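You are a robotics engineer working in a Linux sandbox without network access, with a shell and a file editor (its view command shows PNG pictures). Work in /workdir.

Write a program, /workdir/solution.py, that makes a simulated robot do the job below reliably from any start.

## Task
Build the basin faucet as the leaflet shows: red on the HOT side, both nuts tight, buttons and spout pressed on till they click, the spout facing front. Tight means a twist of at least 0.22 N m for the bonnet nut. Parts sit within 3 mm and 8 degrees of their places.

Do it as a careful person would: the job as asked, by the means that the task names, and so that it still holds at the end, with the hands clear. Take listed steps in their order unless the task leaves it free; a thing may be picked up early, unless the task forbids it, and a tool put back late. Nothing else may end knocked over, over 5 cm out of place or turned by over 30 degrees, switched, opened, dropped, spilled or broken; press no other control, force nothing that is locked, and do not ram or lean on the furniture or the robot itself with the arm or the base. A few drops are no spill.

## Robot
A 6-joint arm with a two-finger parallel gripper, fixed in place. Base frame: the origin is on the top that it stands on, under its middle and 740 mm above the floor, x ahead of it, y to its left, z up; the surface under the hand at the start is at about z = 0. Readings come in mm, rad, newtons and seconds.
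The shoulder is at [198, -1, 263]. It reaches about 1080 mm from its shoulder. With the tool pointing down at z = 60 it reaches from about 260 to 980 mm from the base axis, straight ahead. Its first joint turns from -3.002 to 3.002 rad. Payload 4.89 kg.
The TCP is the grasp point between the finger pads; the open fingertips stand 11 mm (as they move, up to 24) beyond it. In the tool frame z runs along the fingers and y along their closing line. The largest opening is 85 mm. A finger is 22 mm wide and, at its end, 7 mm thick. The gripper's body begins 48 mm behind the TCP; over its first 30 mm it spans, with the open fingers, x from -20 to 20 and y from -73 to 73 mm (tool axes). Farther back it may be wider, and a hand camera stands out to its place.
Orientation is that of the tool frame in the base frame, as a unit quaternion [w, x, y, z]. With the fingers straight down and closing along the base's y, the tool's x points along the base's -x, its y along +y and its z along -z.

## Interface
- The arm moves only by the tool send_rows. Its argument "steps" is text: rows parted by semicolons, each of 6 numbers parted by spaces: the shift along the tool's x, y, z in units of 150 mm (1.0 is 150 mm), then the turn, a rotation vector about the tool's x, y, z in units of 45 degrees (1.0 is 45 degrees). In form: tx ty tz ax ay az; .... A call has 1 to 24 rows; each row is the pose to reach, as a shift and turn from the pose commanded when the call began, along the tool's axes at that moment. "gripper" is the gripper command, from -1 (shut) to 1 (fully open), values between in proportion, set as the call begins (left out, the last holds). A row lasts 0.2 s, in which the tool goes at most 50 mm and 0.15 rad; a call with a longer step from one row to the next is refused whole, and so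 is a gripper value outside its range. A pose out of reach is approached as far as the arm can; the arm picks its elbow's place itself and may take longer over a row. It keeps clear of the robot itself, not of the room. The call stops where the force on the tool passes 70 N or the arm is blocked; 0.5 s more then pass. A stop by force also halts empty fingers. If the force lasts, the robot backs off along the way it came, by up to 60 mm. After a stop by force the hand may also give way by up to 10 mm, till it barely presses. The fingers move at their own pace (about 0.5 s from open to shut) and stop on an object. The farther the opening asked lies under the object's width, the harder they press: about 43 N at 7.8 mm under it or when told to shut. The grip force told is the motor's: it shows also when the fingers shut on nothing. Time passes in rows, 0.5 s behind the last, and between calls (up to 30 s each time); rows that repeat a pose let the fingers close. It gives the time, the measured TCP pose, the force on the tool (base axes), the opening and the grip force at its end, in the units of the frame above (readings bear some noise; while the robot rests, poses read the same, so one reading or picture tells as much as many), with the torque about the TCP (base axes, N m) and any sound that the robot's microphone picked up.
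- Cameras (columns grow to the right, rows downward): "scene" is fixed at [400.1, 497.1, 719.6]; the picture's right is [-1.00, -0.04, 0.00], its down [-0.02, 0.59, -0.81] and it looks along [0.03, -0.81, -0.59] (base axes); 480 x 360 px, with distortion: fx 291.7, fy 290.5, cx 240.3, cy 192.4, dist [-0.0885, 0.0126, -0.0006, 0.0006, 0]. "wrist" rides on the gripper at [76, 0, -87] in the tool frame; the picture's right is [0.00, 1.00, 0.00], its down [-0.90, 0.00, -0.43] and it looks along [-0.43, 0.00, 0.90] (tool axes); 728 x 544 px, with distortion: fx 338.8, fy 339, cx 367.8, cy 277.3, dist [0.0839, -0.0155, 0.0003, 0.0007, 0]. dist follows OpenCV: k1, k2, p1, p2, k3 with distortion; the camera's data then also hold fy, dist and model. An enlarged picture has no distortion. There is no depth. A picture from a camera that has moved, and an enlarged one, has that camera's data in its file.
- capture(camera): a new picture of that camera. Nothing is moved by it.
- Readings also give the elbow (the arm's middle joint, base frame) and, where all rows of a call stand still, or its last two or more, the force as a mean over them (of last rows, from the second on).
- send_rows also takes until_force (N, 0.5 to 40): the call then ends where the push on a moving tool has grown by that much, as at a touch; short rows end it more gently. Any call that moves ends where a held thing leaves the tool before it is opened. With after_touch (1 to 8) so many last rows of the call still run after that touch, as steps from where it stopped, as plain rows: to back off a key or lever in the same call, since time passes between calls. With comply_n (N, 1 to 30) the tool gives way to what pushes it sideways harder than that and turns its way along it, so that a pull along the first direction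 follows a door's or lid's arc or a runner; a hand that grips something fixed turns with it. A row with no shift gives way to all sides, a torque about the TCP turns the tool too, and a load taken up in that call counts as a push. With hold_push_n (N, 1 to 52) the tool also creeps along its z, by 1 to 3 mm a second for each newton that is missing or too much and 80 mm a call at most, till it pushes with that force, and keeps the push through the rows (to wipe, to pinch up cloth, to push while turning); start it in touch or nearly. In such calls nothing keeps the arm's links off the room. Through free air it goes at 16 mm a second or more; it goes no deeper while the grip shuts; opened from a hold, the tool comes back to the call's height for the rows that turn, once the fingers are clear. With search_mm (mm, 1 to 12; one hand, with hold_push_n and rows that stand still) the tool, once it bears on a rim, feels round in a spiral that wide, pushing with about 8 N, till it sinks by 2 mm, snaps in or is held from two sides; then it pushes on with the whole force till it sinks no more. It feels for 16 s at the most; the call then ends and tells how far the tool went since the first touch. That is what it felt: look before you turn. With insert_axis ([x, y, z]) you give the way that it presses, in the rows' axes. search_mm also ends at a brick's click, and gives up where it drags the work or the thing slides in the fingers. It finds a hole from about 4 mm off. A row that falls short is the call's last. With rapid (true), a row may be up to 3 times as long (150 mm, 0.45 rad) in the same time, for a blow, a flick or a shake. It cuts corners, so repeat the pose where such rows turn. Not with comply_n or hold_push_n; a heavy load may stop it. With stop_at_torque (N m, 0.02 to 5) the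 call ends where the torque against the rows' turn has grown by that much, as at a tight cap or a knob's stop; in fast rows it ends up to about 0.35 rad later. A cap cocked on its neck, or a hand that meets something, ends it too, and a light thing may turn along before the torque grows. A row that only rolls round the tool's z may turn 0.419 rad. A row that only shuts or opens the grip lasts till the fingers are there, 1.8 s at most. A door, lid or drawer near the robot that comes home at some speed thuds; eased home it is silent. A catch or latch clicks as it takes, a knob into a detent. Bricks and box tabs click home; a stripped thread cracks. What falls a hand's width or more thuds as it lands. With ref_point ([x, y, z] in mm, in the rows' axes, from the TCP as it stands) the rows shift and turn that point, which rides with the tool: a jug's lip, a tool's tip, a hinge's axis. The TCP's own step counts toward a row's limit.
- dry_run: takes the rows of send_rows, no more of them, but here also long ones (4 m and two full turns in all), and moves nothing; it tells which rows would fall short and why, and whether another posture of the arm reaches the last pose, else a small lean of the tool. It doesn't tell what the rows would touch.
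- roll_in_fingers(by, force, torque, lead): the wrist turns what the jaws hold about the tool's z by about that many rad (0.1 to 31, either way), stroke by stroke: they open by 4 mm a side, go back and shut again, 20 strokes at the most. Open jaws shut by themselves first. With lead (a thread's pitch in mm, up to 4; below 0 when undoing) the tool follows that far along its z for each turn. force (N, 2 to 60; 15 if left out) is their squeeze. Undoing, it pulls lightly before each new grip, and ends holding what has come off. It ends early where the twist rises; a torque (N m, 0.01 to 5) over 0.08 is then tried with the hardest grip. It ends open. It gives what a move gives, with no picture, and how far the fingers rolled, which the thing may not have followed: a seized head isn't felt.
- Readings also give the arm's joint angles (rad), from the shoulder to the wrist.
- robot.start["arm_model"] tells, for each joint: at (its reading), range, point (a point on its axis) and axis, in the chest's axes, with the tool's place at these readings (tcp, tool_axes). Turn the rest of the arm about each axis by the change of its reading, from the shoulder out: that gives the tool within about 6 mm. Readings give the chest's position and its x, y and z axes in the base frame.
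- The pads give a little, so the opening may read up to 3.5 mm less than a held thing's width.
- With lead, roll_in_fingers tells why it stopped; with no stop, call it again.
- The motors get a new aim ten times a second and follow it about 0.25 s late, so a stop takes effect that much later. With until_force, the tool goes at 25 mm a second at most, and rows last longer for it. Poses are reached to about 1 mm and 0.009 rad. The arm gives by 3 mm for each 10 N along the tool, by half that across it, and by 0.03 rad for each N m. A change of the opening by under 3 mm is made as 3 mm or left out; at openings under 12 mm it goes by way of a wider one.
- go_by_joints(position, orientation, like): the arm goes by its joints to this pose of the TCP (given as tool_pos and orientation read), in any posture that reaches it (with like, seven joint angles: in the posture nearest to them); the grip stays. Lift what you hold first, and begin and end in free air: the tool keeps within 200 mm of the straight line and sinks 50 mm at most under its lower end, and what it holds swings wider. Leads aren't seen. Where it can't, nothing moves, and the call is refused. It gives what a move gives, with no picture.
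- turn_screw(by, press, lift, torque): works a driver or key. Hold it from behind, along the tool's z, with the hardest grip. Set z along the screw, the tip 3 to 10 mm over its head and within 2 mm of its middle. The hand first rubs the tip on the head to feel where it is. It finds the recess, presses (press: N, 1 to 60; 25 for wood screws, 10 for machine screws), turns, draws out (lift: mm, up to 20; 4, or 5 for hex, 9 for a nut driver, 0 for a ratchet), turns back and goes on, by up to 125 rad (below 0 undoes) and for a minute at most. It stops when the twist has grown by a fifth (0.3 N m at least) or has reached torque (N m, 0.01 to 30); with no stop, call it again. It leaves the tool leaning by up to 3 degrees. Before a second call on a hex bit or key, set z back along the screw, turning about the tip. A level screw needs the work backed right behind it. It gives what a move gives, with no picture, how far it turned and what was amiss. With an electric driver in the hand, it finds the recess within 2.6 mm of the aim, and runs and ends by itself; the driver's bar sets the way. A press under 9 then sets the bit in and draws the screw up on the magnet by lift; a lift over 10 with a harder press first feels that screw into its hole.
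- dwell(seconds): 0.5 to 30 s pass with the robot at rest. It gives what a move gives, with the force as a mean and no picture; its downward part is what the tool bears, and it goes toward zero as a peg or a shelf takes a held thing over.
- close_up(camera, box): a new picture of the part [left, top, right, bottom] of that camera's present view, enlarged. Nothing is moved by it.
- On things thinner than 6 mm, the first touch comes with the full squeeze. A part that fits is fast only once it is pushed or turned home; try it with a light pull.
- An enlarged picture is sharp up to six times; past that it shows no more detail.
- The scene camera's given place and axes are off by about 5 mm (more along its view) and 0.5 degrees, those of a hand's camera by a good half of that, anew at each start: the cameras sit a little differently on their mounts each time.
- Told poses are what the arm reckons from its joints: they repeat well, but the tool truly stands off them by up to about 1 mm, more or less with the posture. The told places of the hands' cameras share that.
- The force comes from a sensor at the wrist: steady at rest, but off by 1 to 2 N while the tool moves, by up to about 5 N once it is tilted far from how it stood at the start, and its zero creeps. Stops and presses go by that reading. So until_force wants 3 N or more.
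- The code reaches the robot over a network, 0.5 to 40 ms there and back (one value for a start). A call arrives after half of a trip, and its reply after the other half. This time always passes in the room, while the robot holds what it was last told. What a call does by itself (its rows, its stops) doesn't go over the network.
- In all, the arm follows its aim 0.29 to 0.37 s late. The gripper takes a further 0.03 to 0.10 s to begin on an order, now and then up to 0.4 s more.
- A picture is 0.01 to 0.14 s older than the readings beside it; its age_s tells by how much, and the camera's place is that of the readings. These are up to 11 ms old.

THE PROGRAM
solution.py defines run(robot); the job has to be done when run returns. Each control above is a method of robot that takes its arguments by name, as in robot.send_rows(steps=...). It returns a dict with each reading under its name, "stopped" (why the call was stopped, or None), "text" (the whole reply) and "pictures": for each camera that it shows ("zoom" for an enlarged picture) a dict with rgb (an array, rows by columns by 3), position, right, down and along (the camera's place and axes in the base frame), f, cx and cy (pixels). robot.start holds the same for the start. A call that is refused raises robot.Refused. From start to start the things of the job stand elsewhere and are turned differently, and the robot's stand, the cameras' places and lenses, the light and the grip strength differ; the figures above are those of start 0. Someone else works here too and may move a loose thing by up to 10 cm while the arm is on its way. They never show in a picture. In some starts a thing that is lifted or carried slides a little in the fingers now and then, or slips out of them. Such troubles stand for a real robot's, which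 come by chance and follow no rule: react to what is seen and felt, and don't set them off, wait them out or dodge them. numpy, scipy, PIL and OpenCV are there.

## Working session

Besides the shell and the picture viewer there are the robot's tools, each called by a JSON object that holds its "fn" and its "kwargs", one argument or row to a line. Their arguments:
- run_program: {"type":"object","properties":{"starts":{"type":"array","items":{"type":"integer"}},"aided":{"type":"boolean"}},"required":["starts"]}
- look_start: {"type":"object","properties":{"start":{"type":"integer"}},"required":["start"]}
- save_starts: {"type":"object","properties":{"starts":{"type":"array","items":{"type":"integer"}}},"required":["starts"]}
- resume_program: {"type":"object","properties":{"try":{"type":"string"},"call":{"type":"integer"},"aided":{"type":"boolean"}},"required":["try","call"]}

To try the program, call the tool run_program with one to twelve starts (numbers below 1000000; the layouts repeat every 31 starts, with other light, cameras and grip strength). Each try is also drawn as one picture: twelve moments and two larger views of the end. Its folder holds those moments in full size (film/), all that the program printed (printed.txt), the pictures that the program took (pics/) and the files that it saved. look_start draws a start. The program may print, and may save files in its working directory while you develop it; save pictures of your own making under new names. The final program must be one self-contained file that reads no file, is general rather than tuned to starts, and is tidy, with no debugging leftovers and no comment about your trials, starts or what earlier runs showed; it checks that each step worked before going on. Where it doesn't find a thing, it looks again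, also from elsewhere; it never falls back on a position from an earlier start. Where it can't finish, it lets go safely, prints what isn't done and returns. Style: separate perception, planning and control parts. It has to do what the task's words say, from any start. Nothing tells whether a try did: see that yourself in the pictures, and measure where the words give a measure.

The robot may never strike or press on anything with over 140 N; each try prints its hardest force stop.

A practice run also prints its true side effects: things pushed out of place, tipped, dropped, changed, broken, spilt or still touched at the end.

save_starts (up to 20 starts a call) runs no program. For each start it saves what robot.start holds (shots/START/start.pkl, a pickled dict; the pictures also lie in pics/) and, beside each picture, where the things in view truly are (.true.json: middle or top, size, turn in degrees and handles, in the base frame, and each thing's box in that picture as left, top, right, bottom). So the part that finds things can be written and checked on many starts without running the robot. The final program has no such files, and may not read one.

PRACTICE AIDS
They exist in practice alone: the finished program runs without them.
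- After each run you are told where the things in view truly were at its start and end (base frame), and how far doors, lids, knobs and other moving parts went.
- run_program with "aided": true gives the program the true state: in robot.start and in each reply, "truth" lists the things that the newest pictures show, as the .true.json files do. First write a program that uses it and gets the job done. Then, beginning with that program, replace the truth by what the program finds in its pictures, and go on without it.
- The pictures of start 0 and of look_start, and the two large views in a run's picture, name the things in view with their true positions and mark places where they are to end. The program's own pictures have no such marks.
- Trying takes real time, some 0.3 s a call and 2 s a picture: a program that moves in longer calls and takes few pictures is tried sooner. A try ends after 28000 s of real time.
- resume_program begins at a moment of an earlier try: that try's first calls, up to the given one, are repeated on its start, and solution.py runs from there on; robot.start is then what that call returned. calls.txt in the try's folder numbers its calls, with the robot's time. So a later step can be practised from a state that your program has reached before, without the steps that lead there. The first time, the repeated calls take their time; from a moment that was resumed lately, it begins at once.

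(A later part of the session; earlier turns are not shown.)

```bash
cd /workdir; sed -n 60,200p src/00_head.py; sed -n 1,150p src/10_shapes.py; cat src/20_view.py
```

```text
    moved = pose.copy()
    moved[:3, 3] += shift
    return moved


def turn_of(pose):
    return Rotation.from_matrix(pose[:3, :3]).as_rotvec()


def blend(start, end, share):
    """The pose at this share of the straight way from start to end."""
    step = inverse(start) @ end
    return start @ rigid(share * step[:3, 3], share * turn_of(step))


def unit(vectors):
    vectors = np.asarray(vectors, float)
    return vectors / np.maximum(np.linalg.norm(vectors, axis=-1, keepdims=True), 1e-9)


def heading(vector):
    return np.arctan2(vector[1], vector[0])


def level(angle):
    return np.array([np.cos(angle), np.sin(angle), 0.0])


def wrap(angle, period=2 * np.pi):
    return (angle + period / 2) % period - period / 2


def angle_between(first, second):
    return float(np.arccos(np.clip(unit(first) @ unit(second), -1, 1)))


def swung(start, end):
    """How far a pose has turned clockwise round the vertical, going by its level y axis."""
    return wrap(heading(start[:3, 1]) - heading(end[:3, 1]))


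def gap(first, second):
    """Level distance between the origins of two poses."""
    return float(np.linalg.norm(first[:2, 3] - second[:2, 3]))


def separation(first, second):
    """How far two poses are apart, with a turn counted as its sweep at 100 mm."""
    step = inverse(first) @ second
    return float(np.linalg.norm(step[:3, 3]) + 100 * np.linalg.norm(cv2.Rodrigues(step[:3, :3])[0]))


def lattice(xs, ys, zs):
    return np.stack(np.meshgrid(xs, ys, zs, indexing="ij"), -1).reshape(-1, 3).astype(float)


def ramp(values, low, high):
    """0 at low, 1 at high, straight in between."""
    return np.clip((values - low) / (high - low), 0, 1)


# =====================================================================================================================
# Models: the solids that pictures are compared with and that the hand has to keep clear of
# =====================================================================================================================


class Turned:
    """A solid of revolution. Its profile runs anticlockwise in (radius, height); a corner may name the material
    from there on, and a fourth entry marks a crease that shows in pictures."""

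    def __init__(self, *profile, pose=None):
        self.pose = np.eye(4) if pose is None else pose
        self.corners = np.array([corner[:2] for corner in profile], float)
        self.creases = np.array([len(corner) > 3 for corner in profile])
        self.materials = []
        for corner in profile:
            self.materials.append(corner[2] if len(corner) > 2 and corner[2] else self.materials[-1])
        self.spans = np.roll(self.corners, -1, 0) - self.corners
        self.normals = unit(self.spans[:, ::-1] * [1, -1])
        self.low = self.corners[:, 1].min() - 1
        mirrored = [((self.corners * [side, 1] + [30, -self.low]) * 10).round().astype(np.int32) for side in (1, -1)]
        section = np.zeros((int((self.corners[:, 1].max() + 1 - self.low) * 10), 600), np.uint8)
        for half in mirrored:
            cv2.fillPoly(section, [half], 1)
        self.section = cv2.erode(section, np.ones((5, 5), np.uint8))[:, 300:] > 0

    def contains(self, points):
        rows = np.clip((points[..., 2] - self.low) * 10, 0, len(self.section) - 1).astype(int)
        columns = np.minimum(np.hypot(points[..., 0], points[..., 1]) * 10, 299).astype(int)
        return self.section[rows, columns]

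    def _along(self, index, spacing):
        count = max(1, round(np.linalg.norm(self.spans[index]) / spacing))
        return self.corners[index] + np.outer((np.arange(count) + 0.5) / count, self.spans[index])

    @staticmethod
    def _ring(radius, spacing):
        angles = np.linspace(0, 2 * np.pi, max(8, round(2 * np.pi * radius / spacing)), endpoint=False)
        return np.column_stack([np.cos(angles), np.sin(angles), 0 * angles])

    def outline(self, eye, spacing):
        """Points and tangents of the creases and of the silhouette, as seen from the eye."""
        points, tangents = [np.zeros((0, 3))], [np.zeros((0, 3))]
        for index, (radius, height) in enumerate(self.corners):
            if radius > 0:
                out = self._ring(radius, spacing)
                ring = radius * out + height * Z
                before, after = (((eye - ring) * (n[0] * out + n[1] * Z)).sum(1) > 0
                                 for n in self.normals[[index - 1, index]])
                shown = before | after if self.creases[index] else before ^ after
                points.append(ring[shown])
                tangents.append(np.cross(Z, out[shown]))
            outward, upward = self.normals[index]
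            if outward > 0.05:
                radii, heights = self._along(index, spacing).T
                cosine = (radii - upward * (eye[2] - heights) / outward) / max(np.hypot(*eye[:2]), 1e-6)
                shown = np.abs(cosine) < 0.97
                for side in (1, -1):
                    angles = heading(eye) + side * np.arccos(cosine[shown])
                    out = np.column_stack([np.cos(angles), np.sin(angles), 0 * angles])
                    points.append(radii[shown, None] * out + heights[shown, None] * Z)
                    tangents.append(self.spans[index, 0] * out + self.spans[index, 1] * Z)
        return np.vstack(points), unit(np.vstack(tangents))

    def skin(self, spacing):
        """Points of the surface, their normals times their areas, and their materials."""
        points, normals, materials = [], [], []
        for index, normal in enumerate(self.normals):
            circles = self._along(index, spacing)
            for radius, height in circles[circles[:, 0] > 0]:
                out = self._ring(radius, spacing)
                area = 2 * np.pi * radius / len(out) * np.linalg.norm(self.spans[index]) / len(circles)
                points.append(radius * out + height * Z)
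                normals.append(area * (normal[0] * out + normal[1] * Z))
                materials += [self.materials[index]] * len(out)
        return np.vstack(points), np.vstack(normals), np.array(materials)


class Pipe:
    """A bent tube whose axis lies in the x-z plane."""

    def __init__(self, path, radius, material):
        self.path, self.radius, self.material, self.pose = np.array(path, float), radius, material, np.eye(4)

    def _axis(self, spacing):
        run = np.r_[0, np.cumsum(np.linalg.norm(np.diff(self.path, axis=0), axis=1))]
        at = np.arange(spacing / 2, run[-1], spacing)
        points = np.column_stack([np.interp(at, run, coordinate) for coordinate in self.path.T])
        return points, unit(np.gradient(points, axis=0))

    def contains(self, points):
        inside = np.zeros(points.shape[:-1], bool)
        near = np.abs(points[..., 1]) < self.radius
        apart = np.linalg.norm(points[near][:, None] - self._axis(5)[0], axis=-1).min(1)
        inside[near] = apart < self.radius - 0.5
        return inside

    def outline(self, eye, spacing):
        points, tangents = self._axis(spacing)
        aside = self.radius * unit(np.cross(tangents, eye - points))
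        return np.vstack([points + aside, points - aside]), np.vstack([tangents, tangents])

    def skin(self, spacing):
        points, tangents = self._axis(2 * spacing)
        angles = np.linspace(0, 2 * np.pi, 12, endpoint=False)
        normals = np.vstack([np.cos(a) * Y + np.sin(a) * np.cross(Y, tangents) for a in angles])
        area = 2 * np.pi * self.radius / len(angles) * 2 * spacing
        return np.tile(points, (12, 1)) + self.radius * normals, area * normals, np.full(len(normals), self.material)


class Slab:
    """A block about the z axis; the straight stretches of its upper edges show in pictures."""

    def __init__(self, length, width, bottom, top, material, rounding=0):
        self.half, self.bottom, self.top = np.array([length, width]) / 2, bottom, top
        self.material, self.rounding, self.pose = material, rounding, np.eye(4)

    def contains(self, points):
        return ((np.abs(points[..., :2]) < self.half - 0.3).all(-1)
                & (points[..., 2] > self.bottom) & (points[..., 2] < self.top - 0.3))

    def outline(self, eye, spacing):
        a, b = self.half
        xs, ys = (np.arange(self.rounding + 2 - h, h - self.rounding - 2, 2 * spacing) for h in self.half)
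        long, short = lattice(xs, [-b, b], [self.top]), lattice([-a, a], ys, [self.top])
        return np.vstack([long, short]), np.vstack([np.tile(X, (len(long), 1)), np.tile(Y, (len(short), 1))])

    def skin(self, spacing):
        points = lattice(*(np.arange(3 - h, h - 2, 3 * spacing) for h in self.half), [self.top])
        return points, np.tile(9 * spacing ** 2 * Z, (len(points), 1)), np.full(len(points), self.material)


class Shape:
    """Several solids that make one thing."""

    def __init__(self, *solids, spacing=1.2):
        self.solids, self.spacing = solids, spacing

    @cached_property
    def skin(self):
        pieces = [(solid.pose, *solid.skin(2.0)) for solid in self.solids]
        return (np.vstack([carry(pose, points) for pose, points, _, _ in pieces]),
                np.vstack([normals @ pose[:3, :3].T for pose, _, normals, _ in pieces]),
                np.concatenate([materials for _, _, _, materials in pieces]))

    @cached_property
    def hull(self):
        """The surface thinned out to about one point in each 3 mm."""
        points = self.skin[0]
        return points[np.unique((points / 3).round(), axis=0, return_index=True)[1]]

# =====================================================================================================================
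# Perception: pictures
# =====================================================================================================================

DIRECTIONS = 12


@dataclass
class View:
    """A picture with its camera. The pose's axes are the picture's right, its down and the line of sight."""
    rgb: np.ndarray
    pose: np.ndarray
    focal: np.ndarray
    centre: np.ndarray
    distortion: np.ndarray = None
    table_colour: np.ndarray = None
    clear: np.ndarray = None

    @classmethod
    def of(cls, picture):
        axes = Rotation.from_matrix(np.column_stack([picture["right"], picture["down"], picture["along"]]))
        return cls(np.asarray(picture["rgb"], np.float32), rigid(picture["position"], axes.as_rotvec()),
                   np.array([picture["f"], picture.get("fy", picture["f"])]), np.array([picture["cx"], picture["cy"]]),
                   picture.get("dist"), clear=np.ones(picture["rgb"].shape[:2], np.float32))

    @property
    def eye(self):
        return self.pose[:3, 3]

    def project(self, points, camera=None):
        camera = self.pose if camera is None else camera
        local = (np.asarray(points, float) - camera[:3, 3]) @ camera[:3, :3]
        flat = local[..., :2] / np.maximum(local[..., 2:], 1e-3)
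        if self.distortion is not None:
            k1, k2, p1, p2, k3 = self.distortion
            x, y = np.clip(flat[..., 0], -2, 2), np.clip(flat[..., 1], -2, 2)
            r2 = np.minimum(x * x + y * y, 2.4)
            flat = flat * (1 + r2 * (k1 + r2 * (k2 + r2 * k3)))[..., None] + np.stack(
                [2 * p1 * x * y + p2 * (r2 + 2 * x * x), 2 * p2 * x * y + p1 * (r2 + 2 * y * y)], -1)
        return np.clip(flat * self.focal + self.centre, -1e4, 1e4)

    def rays(self, pixels):
        pixels = np.asarray(pixels, float).reshape(-1, 2)
        flat = (pixels - self.centre) / self.focal
        if self.distortion is not None:
            flat = cv2.undistortPoints(flat[:, None], np.eye(3), np.asarray(self.distortion, float))[:, 0]
        return np.column_stack([flat, np.ones(len(flat))]) @ self.pose[:3, :3].T

    def on_level(self, pixels, height):
        """Where the rays of these pixels meet a level plane."""
        rays = self.rays(pixels)
        return self.eye + rays * ((height - self.eye[2]) / np.minimum(rays[:, 2], -1e-3))[:, None]

    def scale_at(self, point):
        """Pixels for each mm."""
        return self.focal[0] / max((point - self.eye) @ self.pose[:3, 2], 1.0)

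    def shows(self, points):
        pixels = self.project(np.reshape(points, (-1, 1, 3)))
        return sample(self.clear, pixels, cv2.BORDER_CONSTANT)[:, 0] > 0.9

    def cover(self, points, margin):
        """Marks the hull of these points, widened by so many mm, as not showing the work."""
        points = points[unit(points - self.eye) @ self.pose[:3, 2] > 0.3]
        if len(points) > 2:
            hull = cv2.convexHull(self.project(points).round().astype(np.int32))
            cv2.fillConvexPoly(self.clear, hull, 0)
            cv2.polylines(self.clear, [hull], True, 0, 1 + min(200, int(2 * margin * self.scale_at(points.mean(0)))))

    def speckle(self, points, margin):
        """Marks so many mm round each of these points as not showing the work."""
        points = points[unit(points - self.eye) @ self.pose[:3, 2] > 0.3]
        for point, pixel in zip(points, self.project(points).round().astype(int)):
            cv2.circle(self.clear, tuple(map(int, pixel)), 1 + min(200, int(margin * self.scale_at(point))), 0, -1)

    def copy(self):
        return replace(self, clear=self.clear.copy())

    def window(self, point, radius, scale):
        """The surroundings of a point, redrawn as by a camera that looks straight at it with so many px a mm."""
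        half = int(radius * scale)
        window = View(None, frame(self.pose[:3, 0], point - self.eye, self.eye),
                      np.full(2, scale * np.linalg.norm(point - self.eye)), np.full(2, float(half)),
                      table_colour=self.table_colour)
        grid = np.dstack(np.meshgrid(*[np.arange(2 * half + 1)] * 2))
        pixels = self.project(self.eye + window.rays(grid)).reshape(grid.shape)
        shrink = self.scale_at(point) / scale
        source = cv2.GaussianBlur(self.rgb, (0, 0), 0.4 * shrink) if shrink > 1.3 else self.rgb
        window.rgb = sample(source, pixels, cv2.BORDER_REPLICATE, cv2.INTER_CUBIC).clip(0, 255)
        window.clear = sample(self.clear, pixels, cv2.BORDER_CONSTANT)
        return window

    @cached_property
    def smooth(self):
        return cv2.GaussianBlur(self.rgb, (0, 0), 0.9)

    @cached_property
    def colour(self):
        """For each pixel the logarithms of red over green, of blue over green, and of green."""
        red, green, blue = cv2.split(np.log(self.smooth + 8))
        return np.dstack([red - green, blue - green, green])

    def learn_table_colour(self, otherwise):
        colours = self.colour[::3, ::3].reshape(-1, 3)
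        green = colours[(colours[:, 0] + colours[:, 1] < -0.16) & (colours[:, 0] < 0) & (np.abs(colours[:, 1] + 0.25) < 0.25)]
        self.table_colour = np.median(green, 0) if len(green) > 0.08 * len(colours) else otherwise

    @cached_property
    def materials(self):
        """For each material, how much each pixel looks like it, from 0 to 1."""
        warm, cool, light = cv2.split((self.colour - self.table_colour).astype(np.float32))
        table = ramp(warm, 0.17, 0.08) * ramp(np.abs(cool), 0.35, 0.2)
        neutral = ramp(warm, 0.05, 0.13) * ramp(warm, 0.5, 0.38) * ramp(cool, -0.12, 0.02)
        glint = ramp(self.smooth[..., 1], 205, 235)
        return {
            "any": np.ones_like(warm),
            "table": table,
            "wood": ramp(warm, 0.3, 0.42) * ramp(warm, 1.15, 0.95) * ramp(cool, 0.15, 0.03) * ramp(cool, -0.75, -0.55),
            "red": ramp(warm, 0.6, 0.95) * ramp(cool, -0.55, -0.25),
            "blue": ramp(cool, 0.35, 0.55) * ramp(warm, 0.2, 0.05),
            "brass": np.maximum(ramp(cool, -0.2, -0.5), 0.8 * glint),
            "white": neutral * ramp(light, -0.7, -0.3),
            "chrome": np.maximum(0.6, neutral) * ramp(cool, -0.6, -0.35) * ramp(warm, 1.1, 0.8) * ramp(cool, 0.6, 0.4),
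            "dark": ramp(light, -0.2, -0.8),
            "rubber": np.maximum(neutral, 0.4) * ramp(light, 0.0, -0.4) * ramp(warm, 0.6, 0.4) * ramp(np.abs(cool), 0.55, 0.35),
        }

    @cached_property
    def edges(self):
        """For each direction, how clearly each pixel lies on an edge that faces that way, from 0 to 1."""
        brightness = cv2.GaussianBlur(self.smooth.mean(2), (0, 0), 2)[..., None] + 25
        dx, dy = (cv2.Sobel(self.smooth, cv2.CV_32F, *order, scale=1 / 8) / brightness for order in ((1, 0), (0, 1)))
        dx, dy = (d - 0.5 * d.mean(2, keepdims=True) for d in (dx, dy))
        xx, xy, yy = (dx * dx).sum(2), (dx * dy).sum(2), (dy * dy).sum(2)
        facing = 0.5 * np.arctan2(2 * xy, xx - yy)
        strength = np.sqrt(np.hypot(xx - yy, 2 * xy))
        ridge = strength / (cv2.dilate(strength, np.ones((3, 3), np.uint8)) + 1e-6)
        edge = ramp(strength, 0.006, 0.035) * ramp(ridge, 0.6, 0.9) * self.clear
        facings = [(edge * ramp(np.abs(wrap(facing - k * np.pi / DIRECTIONS, np.pi)), 0.5, 0.2)).astype(np.float32)
                   for k in range(DIRECTIONS)]
        return np.stack([np.max([share * cv2.dilate(lines, np.ones((size, size), np.uint8))
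                                 for share, size in ((1.0, 1), (0.7, 3), (0.35, 5))], 0) for lines in facings])


def sample(image, pixels, border=cv2.BORDER_REPLICATE, interpolation=cv2.INTER_LINEAR):
    return cv2.remap(image, pixels.astype(np.float32), None, interpolation, borderMode=border)
```

```bash
cd /workdir; cat src/25_fit.py src/30_overhead.py src/50_kinematics.py
```

```text
# =====================================================================================================================
# Perception: fitting models to pictures
# =====================================================================================================================

FINE_SCALE = 6.0


def drawn_outline(view, shape, pose):
    """The outline points that show, in the shape's frame, with their pixels and the outline's normals there."""
    points, tangents = shape.outline(carry(inverse(pose), view.eye))
    pixels = view.project(carry(pose, points))
    along = unit(view.project(carry(pose, points + 0.1 * tangents)) - pixels)
    return points, pixels, along[:, ::-1] * [1, -1]


def patches(image, pixels, reach):
    """The squares of an image round these pixels."""
    size = 2 * reach + 1
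    squares = np.lib.stride_tricks.sliding_window_view(np.pad(image, size), (size, size))
    columns, rows = (np.clip(pixels.round().astype(int) + size - reach, 0, np.array(squares.shape[1::-1]) - 1)).T
    return squares[rows, columns]


def halo(window, shape, pose):
    """Pixels of a band just outside the shape's silhouette."""
    scale = window.scale_at(carry(pose, shape.middle))
    outside = np.ones(window.clear.shape, np.uint8)
    columns, rows = np.clip(window.project(carry(pose, shape.skin[0])).round().astype(int), 0, np.array(outside.shape[::-1]) - 1).T
    outside[rows, columns] = 0
    distance = cv2.distanceTransform(outside, cv2.DIST_L2, 3) / scale
    pixels = np.argwhere((distance > 2.5) & (distance < 5))[:, ::-1]
    return pixels[::max(1, len(pixels) // 120)]


def likeness(window, shape, pose, reach, on_table):
    """How well edges and colours match the shape, for each shift of its image by up to so many pixels."""
    _, pixels, normals = drawn_outline(window, shape, pose)
    directions = np.round(np.arctan2(normals[:, 1], normals[:, 0]) / np.pi * DIRECTIONS).astype(int) % DIRECTIONS
    edges = sum(patches(window.edges[k], pixels[directions == k], reach).sum(0) for k in set(directions))
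    edges = edges / np.maximum(patches(window.clear, pixels, reach).sum(0), 0.6 * len(normals))
    points, areas, materials = shape.face(carry(inverse(pose), window.eye))
    pixels, colours, weight = window.project(carry(pose, points)), 1.0, 1e-6
    for material in set(materials) - ({"any"} if on_table else {"any", "dark"}):  # a bore is dark only on the table
        chosen = materials == material
        right, seen = (np.tensordot(areas[chosen], patches(image, pixels[chosen], reach), 1)
                       for image in (window.materials[material] * window.clear, window.clear))
        share = np.sqrt(areas[chosen].sum())
        colours, weight = colours * ((right + 0.5) / (seen + 1.0)) ** (share / 50), weight + share / 50
    scores = edges * colours ** (1 / weight)
    if on_table:
        strange = (1 - window.materials["table"]) * window.clear
        scores *= (1 - patches(strange, halo(window, shape, pose), reach).mean(0)) ** 1.5
    return scores


def slide(window, shape, pose, reach, on_table=False):
    """Shifts a pose by up to so many mm across the line of sight to where it fits best, and returns the score and
    that pose, at its former height."""
    middle = carry(pose, shape.middle)
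    span = max(1, round(reach * window.scale_at(middle)))
    scores = likeness(window, shape, pose, span, on_table)
    row, column = np.unravel_index(scores.argmax(), scores.shape)
    spot = window.on_level(window.project(middle) + [column - span, row - span], middle[2])[0]
    return float(scores.max()), shifted(pose, spot - middle)


@dataclass
class Matches:
    """Outline points of a shape and the edges found for them in one view."""
    view: View
    points: np.ndarray
    pixels: np.ndarray
    normals: np.ndarray
    weights: np.ndarray
    scale: float

    def misses(self, pose, camera=None):
        return ((self.view.project(carry(pose, self.points), camera) - self.pixels) * self.normals).sum(1) / self.scale


def match_edges(view, shape, pose, reach):
    points, pixels, normals = drawn_outline(view, shape, pose)
    scale = view.scale_at(carry(pose, shape.middle))
    shown = view.shows(carry(pose, points)) if len(points) else np.zeros(0, bool)
    points, pixels, normals = points[shown], pixels[shown], normals[shown]
    if not len(points):
        return Matches(view, points, pixels, normals, np.zeros(0), scale)
    span = max(2.0, reach * scale)
    steps = np.arange(-round(2 * span) - 2, round(2 * span) + 3) / 2
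    across = pixels[:, None] + steps[:, None] * normals[:, None]
    colours = sum(sample(view.smooth, across + side * normals[:, None, ::-1] * [1, -1]) for side in (-1.5, 0, 1.5)) / 3
    change = colours[:, 2:] - colours[:, :-2]
    slope = np.linalg.norm(change - 0.3 * change.mean(2, keepdims=True), axis=2) / (colours.mean((1, 2))[:, None] + 25)
    before, here, after = slope[:, :-2], slope[:, 1:-1], slope[:, 2:]
    merit = np.sqrt(here) * np.exp(-0.7 * (steps[2:-2] / span) ** 2) * (here >= before) * (here > after)
    best = np.arange(len(points)), merit.argmax(1)
    offset = steps[2:-2][best[1]] + np.clip(
        0.25 * (after[best] - before[best]) / (2 * here[best] - before[best] - after[best] + 1e-9), -0.25, 0.25)
    weights = ramp(here[best], 0.008, 0.04) * (merit[best] > 0)
    return Matches(view, points, pixels + offset[:, None] * normals, normals, weights, scale)


def robust_fit(misses, weights, spreads, tolerance):
    """Gauss-Newton from zero for parameters that are expected within these spreads; outliers lose their weight."""
    scaled, nudges = np.zeros(len(spreads)), 1e-4 * np.eye(len(spreads))
    miss = misses(scaled)
    slopes = np.column_stack([(misses(nudge * spreads) - miss) / 1e-4 for nudge in nudges])
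    for _ in range(6):
        trust = weights / (1 + (miss / tolerance) ** 2) ** 2 / (3 * tolerance) ** 2
        scaled -= np.linalg.solve(slopes.T @ (trust[:, None] * slopes) + np.eye(len(spreads)),
                                  slopes.T @ (trust * miss) + scaled)
        miss = misses(scaled * spreads)
    return scaled * spreads


def refine(views, shape, pose, spreads, reach=1.5, pivot=None):
    """Fits a pose to the edges. It may shift and turn about the pivot's axes, each by about its spread. Returns
    the share of the outline that was found, and the pose."""
    pivot = rigid(carry(pose, shape.middle)) if pivot is None else pivot
    spreads = np.array(spreads, float)
    for step in (reach, reach, reach / 2, min(reach / 3, 0.5), 0.35):
        matches = [match_edges(view, shape, pose, step) for view in views]
        weights = np.concatenate([found.weights for found in matches])
        if weights.sum() < 5:
            return 0.0, pose
        local = inverse(pivot) @ pose

        def moved(change):
            return pivot @ rigid(change[:3], change[3:]) @ local

        def misses(change):
            return np.concatenate([found.misses(moved(change)) for found in matches])

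        change = robust_fit(misses, weights, spreads, 0.4 * step)
        pose = moved(change)
    close = max(0.25, 0.7 / min(found.scale for found in matches))
    return float((weights * (np.abs(misses(change)) < close)).mean()), pose


def adjust_camera(views, body):
    """Fits the body's pose together with a correction of the hand camera's mounting to views from several sides."""
    mount = np.eye(4)
    singles = []
    for view in views:
        middle = carry(body, BODY.middle)
        rough = max((slide(view.window(middle, 110, 1.3), BODY, body @ rigid(turn=angle * Z), 16)
                     for angle in np.radians([-4, -2, 0, 2, 4])), key=lambda found: found[0])[1]
        singles.append(refine([view], BODY, rough, (3, 3, 5, 0.01, 0.01, 0.03), 2.0)[1])
    spreads = np.array([4, 4, 4, 0.01, 0.01, 0.01, 10, 10, 0.5, 0.002, 0.002, 0.05])
    for reach, tolerance in ((0.6, 5.0), (0.6, 0.4), (0.5, 0.25)):
        matches = [match_edges(view, BODY, single, reach) for view, single in zip(views, singles)]

        def misses(change):
            pose = body @ rigid(change[6:9], change[9:])
            return np.concatenate([found.misses(pose, found.view.pose @ mount @ rigid(change[:3], change[3:6]))
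                                   for found in matches])

        change = robust_fit(misses, np.concatenate([found.weights for found in matches]), spreads, tolerance)
        error = float(np.median(np.abs(misses(change))))
        mount, body = mount @ rigid(change[:3], change[3:6]), body @ rigid(change[6:9], change[9:])
    return error, mount, body


def reading_offset(tools, views):
    """The level shift that brings the tool's readings in line with the camera's, from views at several rolls."""
    terms = np.vstack([np.column_stack([tool[:3, :3], X, Y]) for tool in tools])
    arms = np.concatenate([view.eye - tool[:3, 3] for tool, view in zip(tools, views)])
    return np.r_[np.linalg.lstsq(terms, arms, rcond=None)[0][3:], 0]


# =====================================================================================================================
# Perception: finding the large things by their colours
# =====================================================================================================================

# Each pattern lists places on or round a thing and the material to be seen there; "-" asks for anything else.
BODY_PATTERN = (
    ("wood", np.vstack([lattice(np.arange(-95, 96, 19), [-45, 38, 45], [28]), lattice([-97, -89, 89, 97], [-30, 0, 30], [28])])),
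    ("-wood", lattice([-73, -28, -16, 16, 28], [-18, -8, 8, 18], [PLATE_TOP])),
    ("-table", lattice(np.arange(-72, 73, 24), [-16, 0, 16], [PLATE_TOP])),
    ("table", np.vstack([lattice(np.arange(-90, 91, 30), [-72, 72], [10]), lattice([-128, 128], [-45, -28, 28, 45], [10])])),
)
BOSS_PATTERN = (("brass", np.array([x * X + 11.5 * level(a) + (BOSS_TOP - 2) * Z
                                    for x in BOSS_X.values() for a in np.arange(10) * np.pi / 5])),)
RACK_PATTERN = (
    ("wood", lattice(np.arange(-99, 100, 11), [-21, 21], [RACK_TOP])),
    ("wood", lattice([-99, -52, 0, 52, 99], [-12, 0, 12], [RACK_TOP])),
    ("-wood", lattice(np.arange(-90, 91, 15), [-41, 41], [10])),
    ("-wood", lattice([-118, 118], [-18, 0, 18], [10])),
)
LEAFLET_HALF, LEAFLET_HEIGHT, LEAFLET_LEAN, LEAFLET_DEPTH = 210.0, 265.0, 128.0, 193.0


def on_leaflet(xs, shares):
    """Points of the leaflet's face; its frame lies in the middle of the foot of that face, with y to the back."""
    return np.array([(x, share * LEAFLET_LEAN, share * LEAFLET_HEIGHT) for x in xs for share in shares])


LEAFLET_PATTERN = (
    ("white", on_leaflet(np.arange(-200, 201, 20), [0.03, 0.08])),
    ("table", lattice(np.arange(-200, 201, 20), [-9, -20], [0])),
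    ("white", on_leaflet([-203, -195], [0.03, 0.08, 0.14])),
    ("white", on_leaflet([195, 203], [0.03, 0.08, 0.14])),
    ("table", on_leaflet([-232, -220], [0.0, 0.03, 0.06])),
    ("table", on_leaflet([220, 232], [0.0, 0.03, 0.06])),
)


class Overhead:
    """Several views merged into maps of the materials on level planes."""

    def __init__(self, views, middle, radius, cell):
        self.views, self.cell = views, cell
        self.axis = np.arange(-radius, radius + 1, cell)
        self.cells = lattice(middle[0] + self.axis, middle[1] + self.axis, [0]).reshape(len(self.axis), -1, 3)
        self.layers = {}

    def layer(self, material, height):
        if material.startswith("-"):
            return 1 - self.layer(material[1:], height)
        if (material, height) not in self.layers:
            total, weight = 0.02 * 0.4, 0.02
            for view in self.views:
                points = self.cells + height * Z
                pixels = view.project(points)
                trust = sample(view.clear, pixels, cv2.BORDER_CONSTANT) * unit(view.eye - points)[..., 2] ** 4
                total, weight = total + trust * sample(view.materials[material], pixels), weight + trust
            self.layers[material, height] = (total / weight).astype(np.float32)
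        return self.layers[material, height]

    def find(self, pattern, headings, allowed, count=1):
        """The best places of a pattern among the allowed cells, as pairs of score and pose."""
        places = np.argwhere(allowed)
        if not len(places):
            return []
        scores = np.ones((len(headings), len(places)), np.float32)
        for row, angle in zip(scores, headings):
            for material, points in pattern:
                steps = (carry(rigid(turn=angle * Z), points)[:, :2] / self.cell).round().astype(int)
                seen = 0
                for step, height in zip(steps, points[:, 2]):
                    i, j = np.clip(places + step, 0, len(self.axis) - 1).T
                    seen = seen + self.layer(material, round(height))[i, j]
                row *= seen / len(points)
        found, best = [], scores.max(0)
        while len(found) < count and best.max() > 0:
            place = best.argmax()
            found.append((best[place] ** (1 / len(pattern)),
                          rigid(self.cells[tuple(places[place])], headings[scores[:, place].argmax()] * Z)))
            best[np.linalg.norm(places - places[place], axis=1) * self.cell < 120] = 0
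        return found

    def near(self, material, height, radius, share):
        """The cells round which at least this share is of the material."""
        size = int(2 * radius / self.cell) | 1
        return cv2.blur(self.layer(material, height), (size, size)) > share


def body_guesses(views):
    """Where the faucet's body may stand, judged from afar; the likeliest first."""
    overhead = Overhead(views, (0, 0), 1100, 8)
    distance = np.linalg.norm(overhead.cells, axis=-1)
    allowed = overhead.near("table", 10, 170, 0.25) & (distance > 250) & (distance < 1000)
    return [pose for _, pose in overhead.find(BODY_PATTERN, np.radians(np.arange(0, 180, 10)), allowed, 4)]


def find_body(view, near):
    """The body's rough pose from a view above it, with the red word on the HOT side; None if it isn't there."""
    overhead = Overhead([view], near, 400, 3)
    found = overhead.find(BODY_PATTERN + BOSS_PATTERN, np.radians(np.arange(0, 180, 3)),
                          overhead.near("wood", 28, 55, 0.2) & (overhead.layer("table", 50) < 0.5))
    if not found or found[0][0] < 0.6:
        return None

    def lettering(pose):
        hot, cold = (view.project(carry(pose, lattice(x + np.arange(-22, 23, 2), [-43, -39, -35], [28]))[None])
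                     for x in BOSS_X.values())
        hot, cold = sample(view.colour, hot).mean((0, 1)), sample(view.colour, cold).mean((0, 1))
        return hot[0] - cold[0] + cold[1] - hot[1]

    return max((found[0][1] @ rigid(turn=angle * Z) for angle in (0, np.pi)), key=lettering)




def find_leaflet(views, body):
    overhead = Overhead(views, carry(body, 250 * Y), 600, 6)
    behind = carry(inverse(body), overhead.cells)[..., 1] > 60
    allowed = behind & overhead.near("table", 0, 15, 0.25) & overhead.near("white", 0, 15, 0.15)
    found = overhead.find(LEAFLET_PATTERN, heading(body[:3, 0]) + np.radians(np.arange(-30, 31, 2)), allowed)
    return found[0][1] if found and found[0][0] > 0.6 else None


def find_rack(views, middle, radius, body):
    overhead = Overhead(views, middle, radius, 3)
    off_body = (np.abs(carry(inverse(body), overhead.cells))[..., :2] > (125, 70)).any(-1)
    found = overhead.find(RACK_PATTERN, np.radians(np.arange(0, 180, 3)), off_body & overhead.near("wood", RACK_TOP, 18, 0.6))
    if not found or found[0][0] < 0.7:
        return None
    fits = [refine(views, RACK, found[0][1] @ rigid((0, aside, 0), angle * Z), (4, 4, 0.01, 1e-4, 1e-4, 0.05), 4.0)
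            for angle in (0, np.pi) for aside in (-5, 0, 5)]
    return max(fits, key=lambda fit: fit[0])[1]


# =====================================================================================================================
# Planning: what the arm can reach
# =====================================================================================================================

LEAST_SPAN, LEAST_RADIUS, POST_DISTANCE = 160.0, 230.0, 114.0  # nearer than these, the arm meets the robot itself


class Kinematics:
    """Closed-form inverse kinematics of the arm in its elbow-up posture."""

    def __init__(self, start):
        model = start["arm_model"]
        points = np.array(model["point"]) + start["chest position"]
        side = np.array(model["axis"][1])
        outward = -np.array(model["axis"][5])
        in_plane = points - np.outer(points @ side, side)
        self.shoulder = points[0]
        self.upper_arm = np.linalg.norm(in_plane[3] - in_plane[1])
        self.forearm = np.linalg.norm(in_plane[4] - in_plane[3])
        self.aside = (points[6] - points[0]) @ side
        self.wrist = (points[6] - points[5]) @ outward
        self.tool = np.linalg.norm(np.array(model["tcp"]) + start["chest position"] - points[5] - self.wrist * outward)
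        self.most_roll = model["range"][6][1] - 0.08

    def _axes(self, position, z_axis):
        """The wrist's middle, the arm's heading, its sideways axis and the axis of its fifth joint."""
        middle = position - self.tool * z_axis
        out = middle - self.shoulder
        bearing = heading(out) - np.arcsin(min(1.0, self.aside / max(np.hypot(*out[:2]), 1.0)))
        side = level(bearing + np.pi / 2)
        return middle, level(bearing), side, unit(np.cross(z_axis, side))

    def roll(self, tool):
        """The last joint's angle at this pose."""
        fifth = self._axes(tool[:3, 3], tool[:3, 2])[3]
        return float(np.arctan2(fifth @ tool[:3, 1], -fifth @ tool[:3, 0]))

    def pose(self, position, z_axis, roll):
        position, z_axis = np.asarray(position, float), unit(z_axis)
        return frame(-self._axes(position, z_axis)[3], z_axis, position) @ rigid(turn=roll * Z)

    def links(self, tool):
        """The corners of the arm's centre line from the shoulder to the hand, and the span from shoulder to wrist."""
        middle, ahead, side, fifth = self._axes(tool[:3, 3], tool[:3, 2])
        joint = middle - self.wrist * fifth
        out, up = (joint - self.shoulder) @ ahead, joint[2] - self.shoulder[2]
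        span = np.hypot(out, up)
        cosine = (span ** 2 + self.upper_arm ** 2 - self.forearm ** 2) / (2 * span * self.upper_arm)
        lean = np.arctan2(out, up) - np.arccos(np.clip(cosine, -1, 1))
        elbow, aside = self.shoulder + self.upper_arm * (np.sin(lean) * ahead + np.cos(lean) * Z), self.aside * side
        return np.array([self.shoulder + aside, elbow + aside, elbow, joint - aside, joint, middle,
                         carry(tool, -170 * Z)]), span

    def spare(self, tool):
        """How much farther the arm could fold up, stretch out, and go towards the post."""
        corners, span = self.links(tool)
        line = np.linspace(corners[:-1], corners[1:], 7).reshape(-1, 3)
        from_post = np.linalg.norm(np.vstack([line, carry(tool, [0 * Z, CAMERA_AT])])[:, :2] - POST_AT, axis=1)
        return (min(span - LEAST_SPAN, np.hypot(*(corners[5] - self.shoulder)[:2]) - LEAST_RADIUS),
                self.upper_arm + self.forearm - 10 - span,
                min(from_post[:-2].min() - POST_DISTANCE, from_post[-2:].min() - POST_RADIUS - 30, corners[5, 0] - POST_AT[0]))

    def reaches(self, tool):
        side = self._axes(tool[:3, 3], tool[:3, 2])[2]
        return min(self.spare(tool)) > 0 and abs(side @ tool[:3, 2]) < 0.93 and abs(self.roll(tool)) < self.most_roll

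    def within_reach(self, tool):
        """A pose near this one that the arm reaches."""
        for _ in range(150):
            spares, out = self.spare(tool), unit((tool[:3, 3] - self.shoulder) * [1, 1, 0])
            if min(spares) > 0:
                break
            forward = np.copysign(1, out[1]) * np.cross(out, Z)
            tool = shifted(tool, 5 * (out, -out, forward)[np.argmin(spares)])
        return self.pose(tool[:3, 3], tool[:3, 2], np.clip(self.roll(tool), 0.01 - self.most_roll, self.most_roll - 0.01))

    def sweep(self, start, end, step=40.0, turn=0.12):
        """Poses from start to end that go round the arm's own column and keep the last joint in its range."""
        first, last = ((pose[:3, 3] - self.shoulder) for pose in (start, end))
        swing = wrap(heading(last) - heading(first))
        rolls = self.roll(start), self.roll(end)
        between = []
        for share in np.linspace(0, 1, 31)[1:-1]:
            radius = (1 - share) * np.hypot(*first[:2]) + share * np.hypot(*last[:2])
            height = (1 - share) * first[2] + share * last[2]
            between.append(self.within_reach(self.pose(
                self.shoulder + radius * level(heading(first) + share * swing) + height * Z,
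                (1 - share) * start[:3, 2] + share * end[:3, 2], (1 - share) * rolls[0] + share * rolls[1])))
        return paced([start, *between, end], step, turn)


def paced(poses, step, turn):
    """Evenly spaced poses along a way, without its first one, each at most one step and one turn from the last."""
    strides = [max(np.linalg.norm(b[:3, 3] - a[:3, 3]) / step, np.linalg.norm(turn_of(inverse(a) @ b)) / turn, 1e-9)
               for a, b in zip(poses, poses[1:])]
    run = np.r_[0, np.cumsum(strides)]
    stops = np.interp(np.linspace(0, run[-1], int(np.ceil(run[-1])) + 1)[1:], run, np.arange(len(poses)))
    legs = np.minimum(stops.astype(int), len(poses) - 2)
    return [blend(poses[leg], poses[leg + 1], stop - leg) for leg, stop in zip(legs, stops)]


def pointing_down(position, facing):
    """The tool pose with the fingers straight down and the hand camera looking along this heading."""
    return frame(-level(facing), -Z, position)
```

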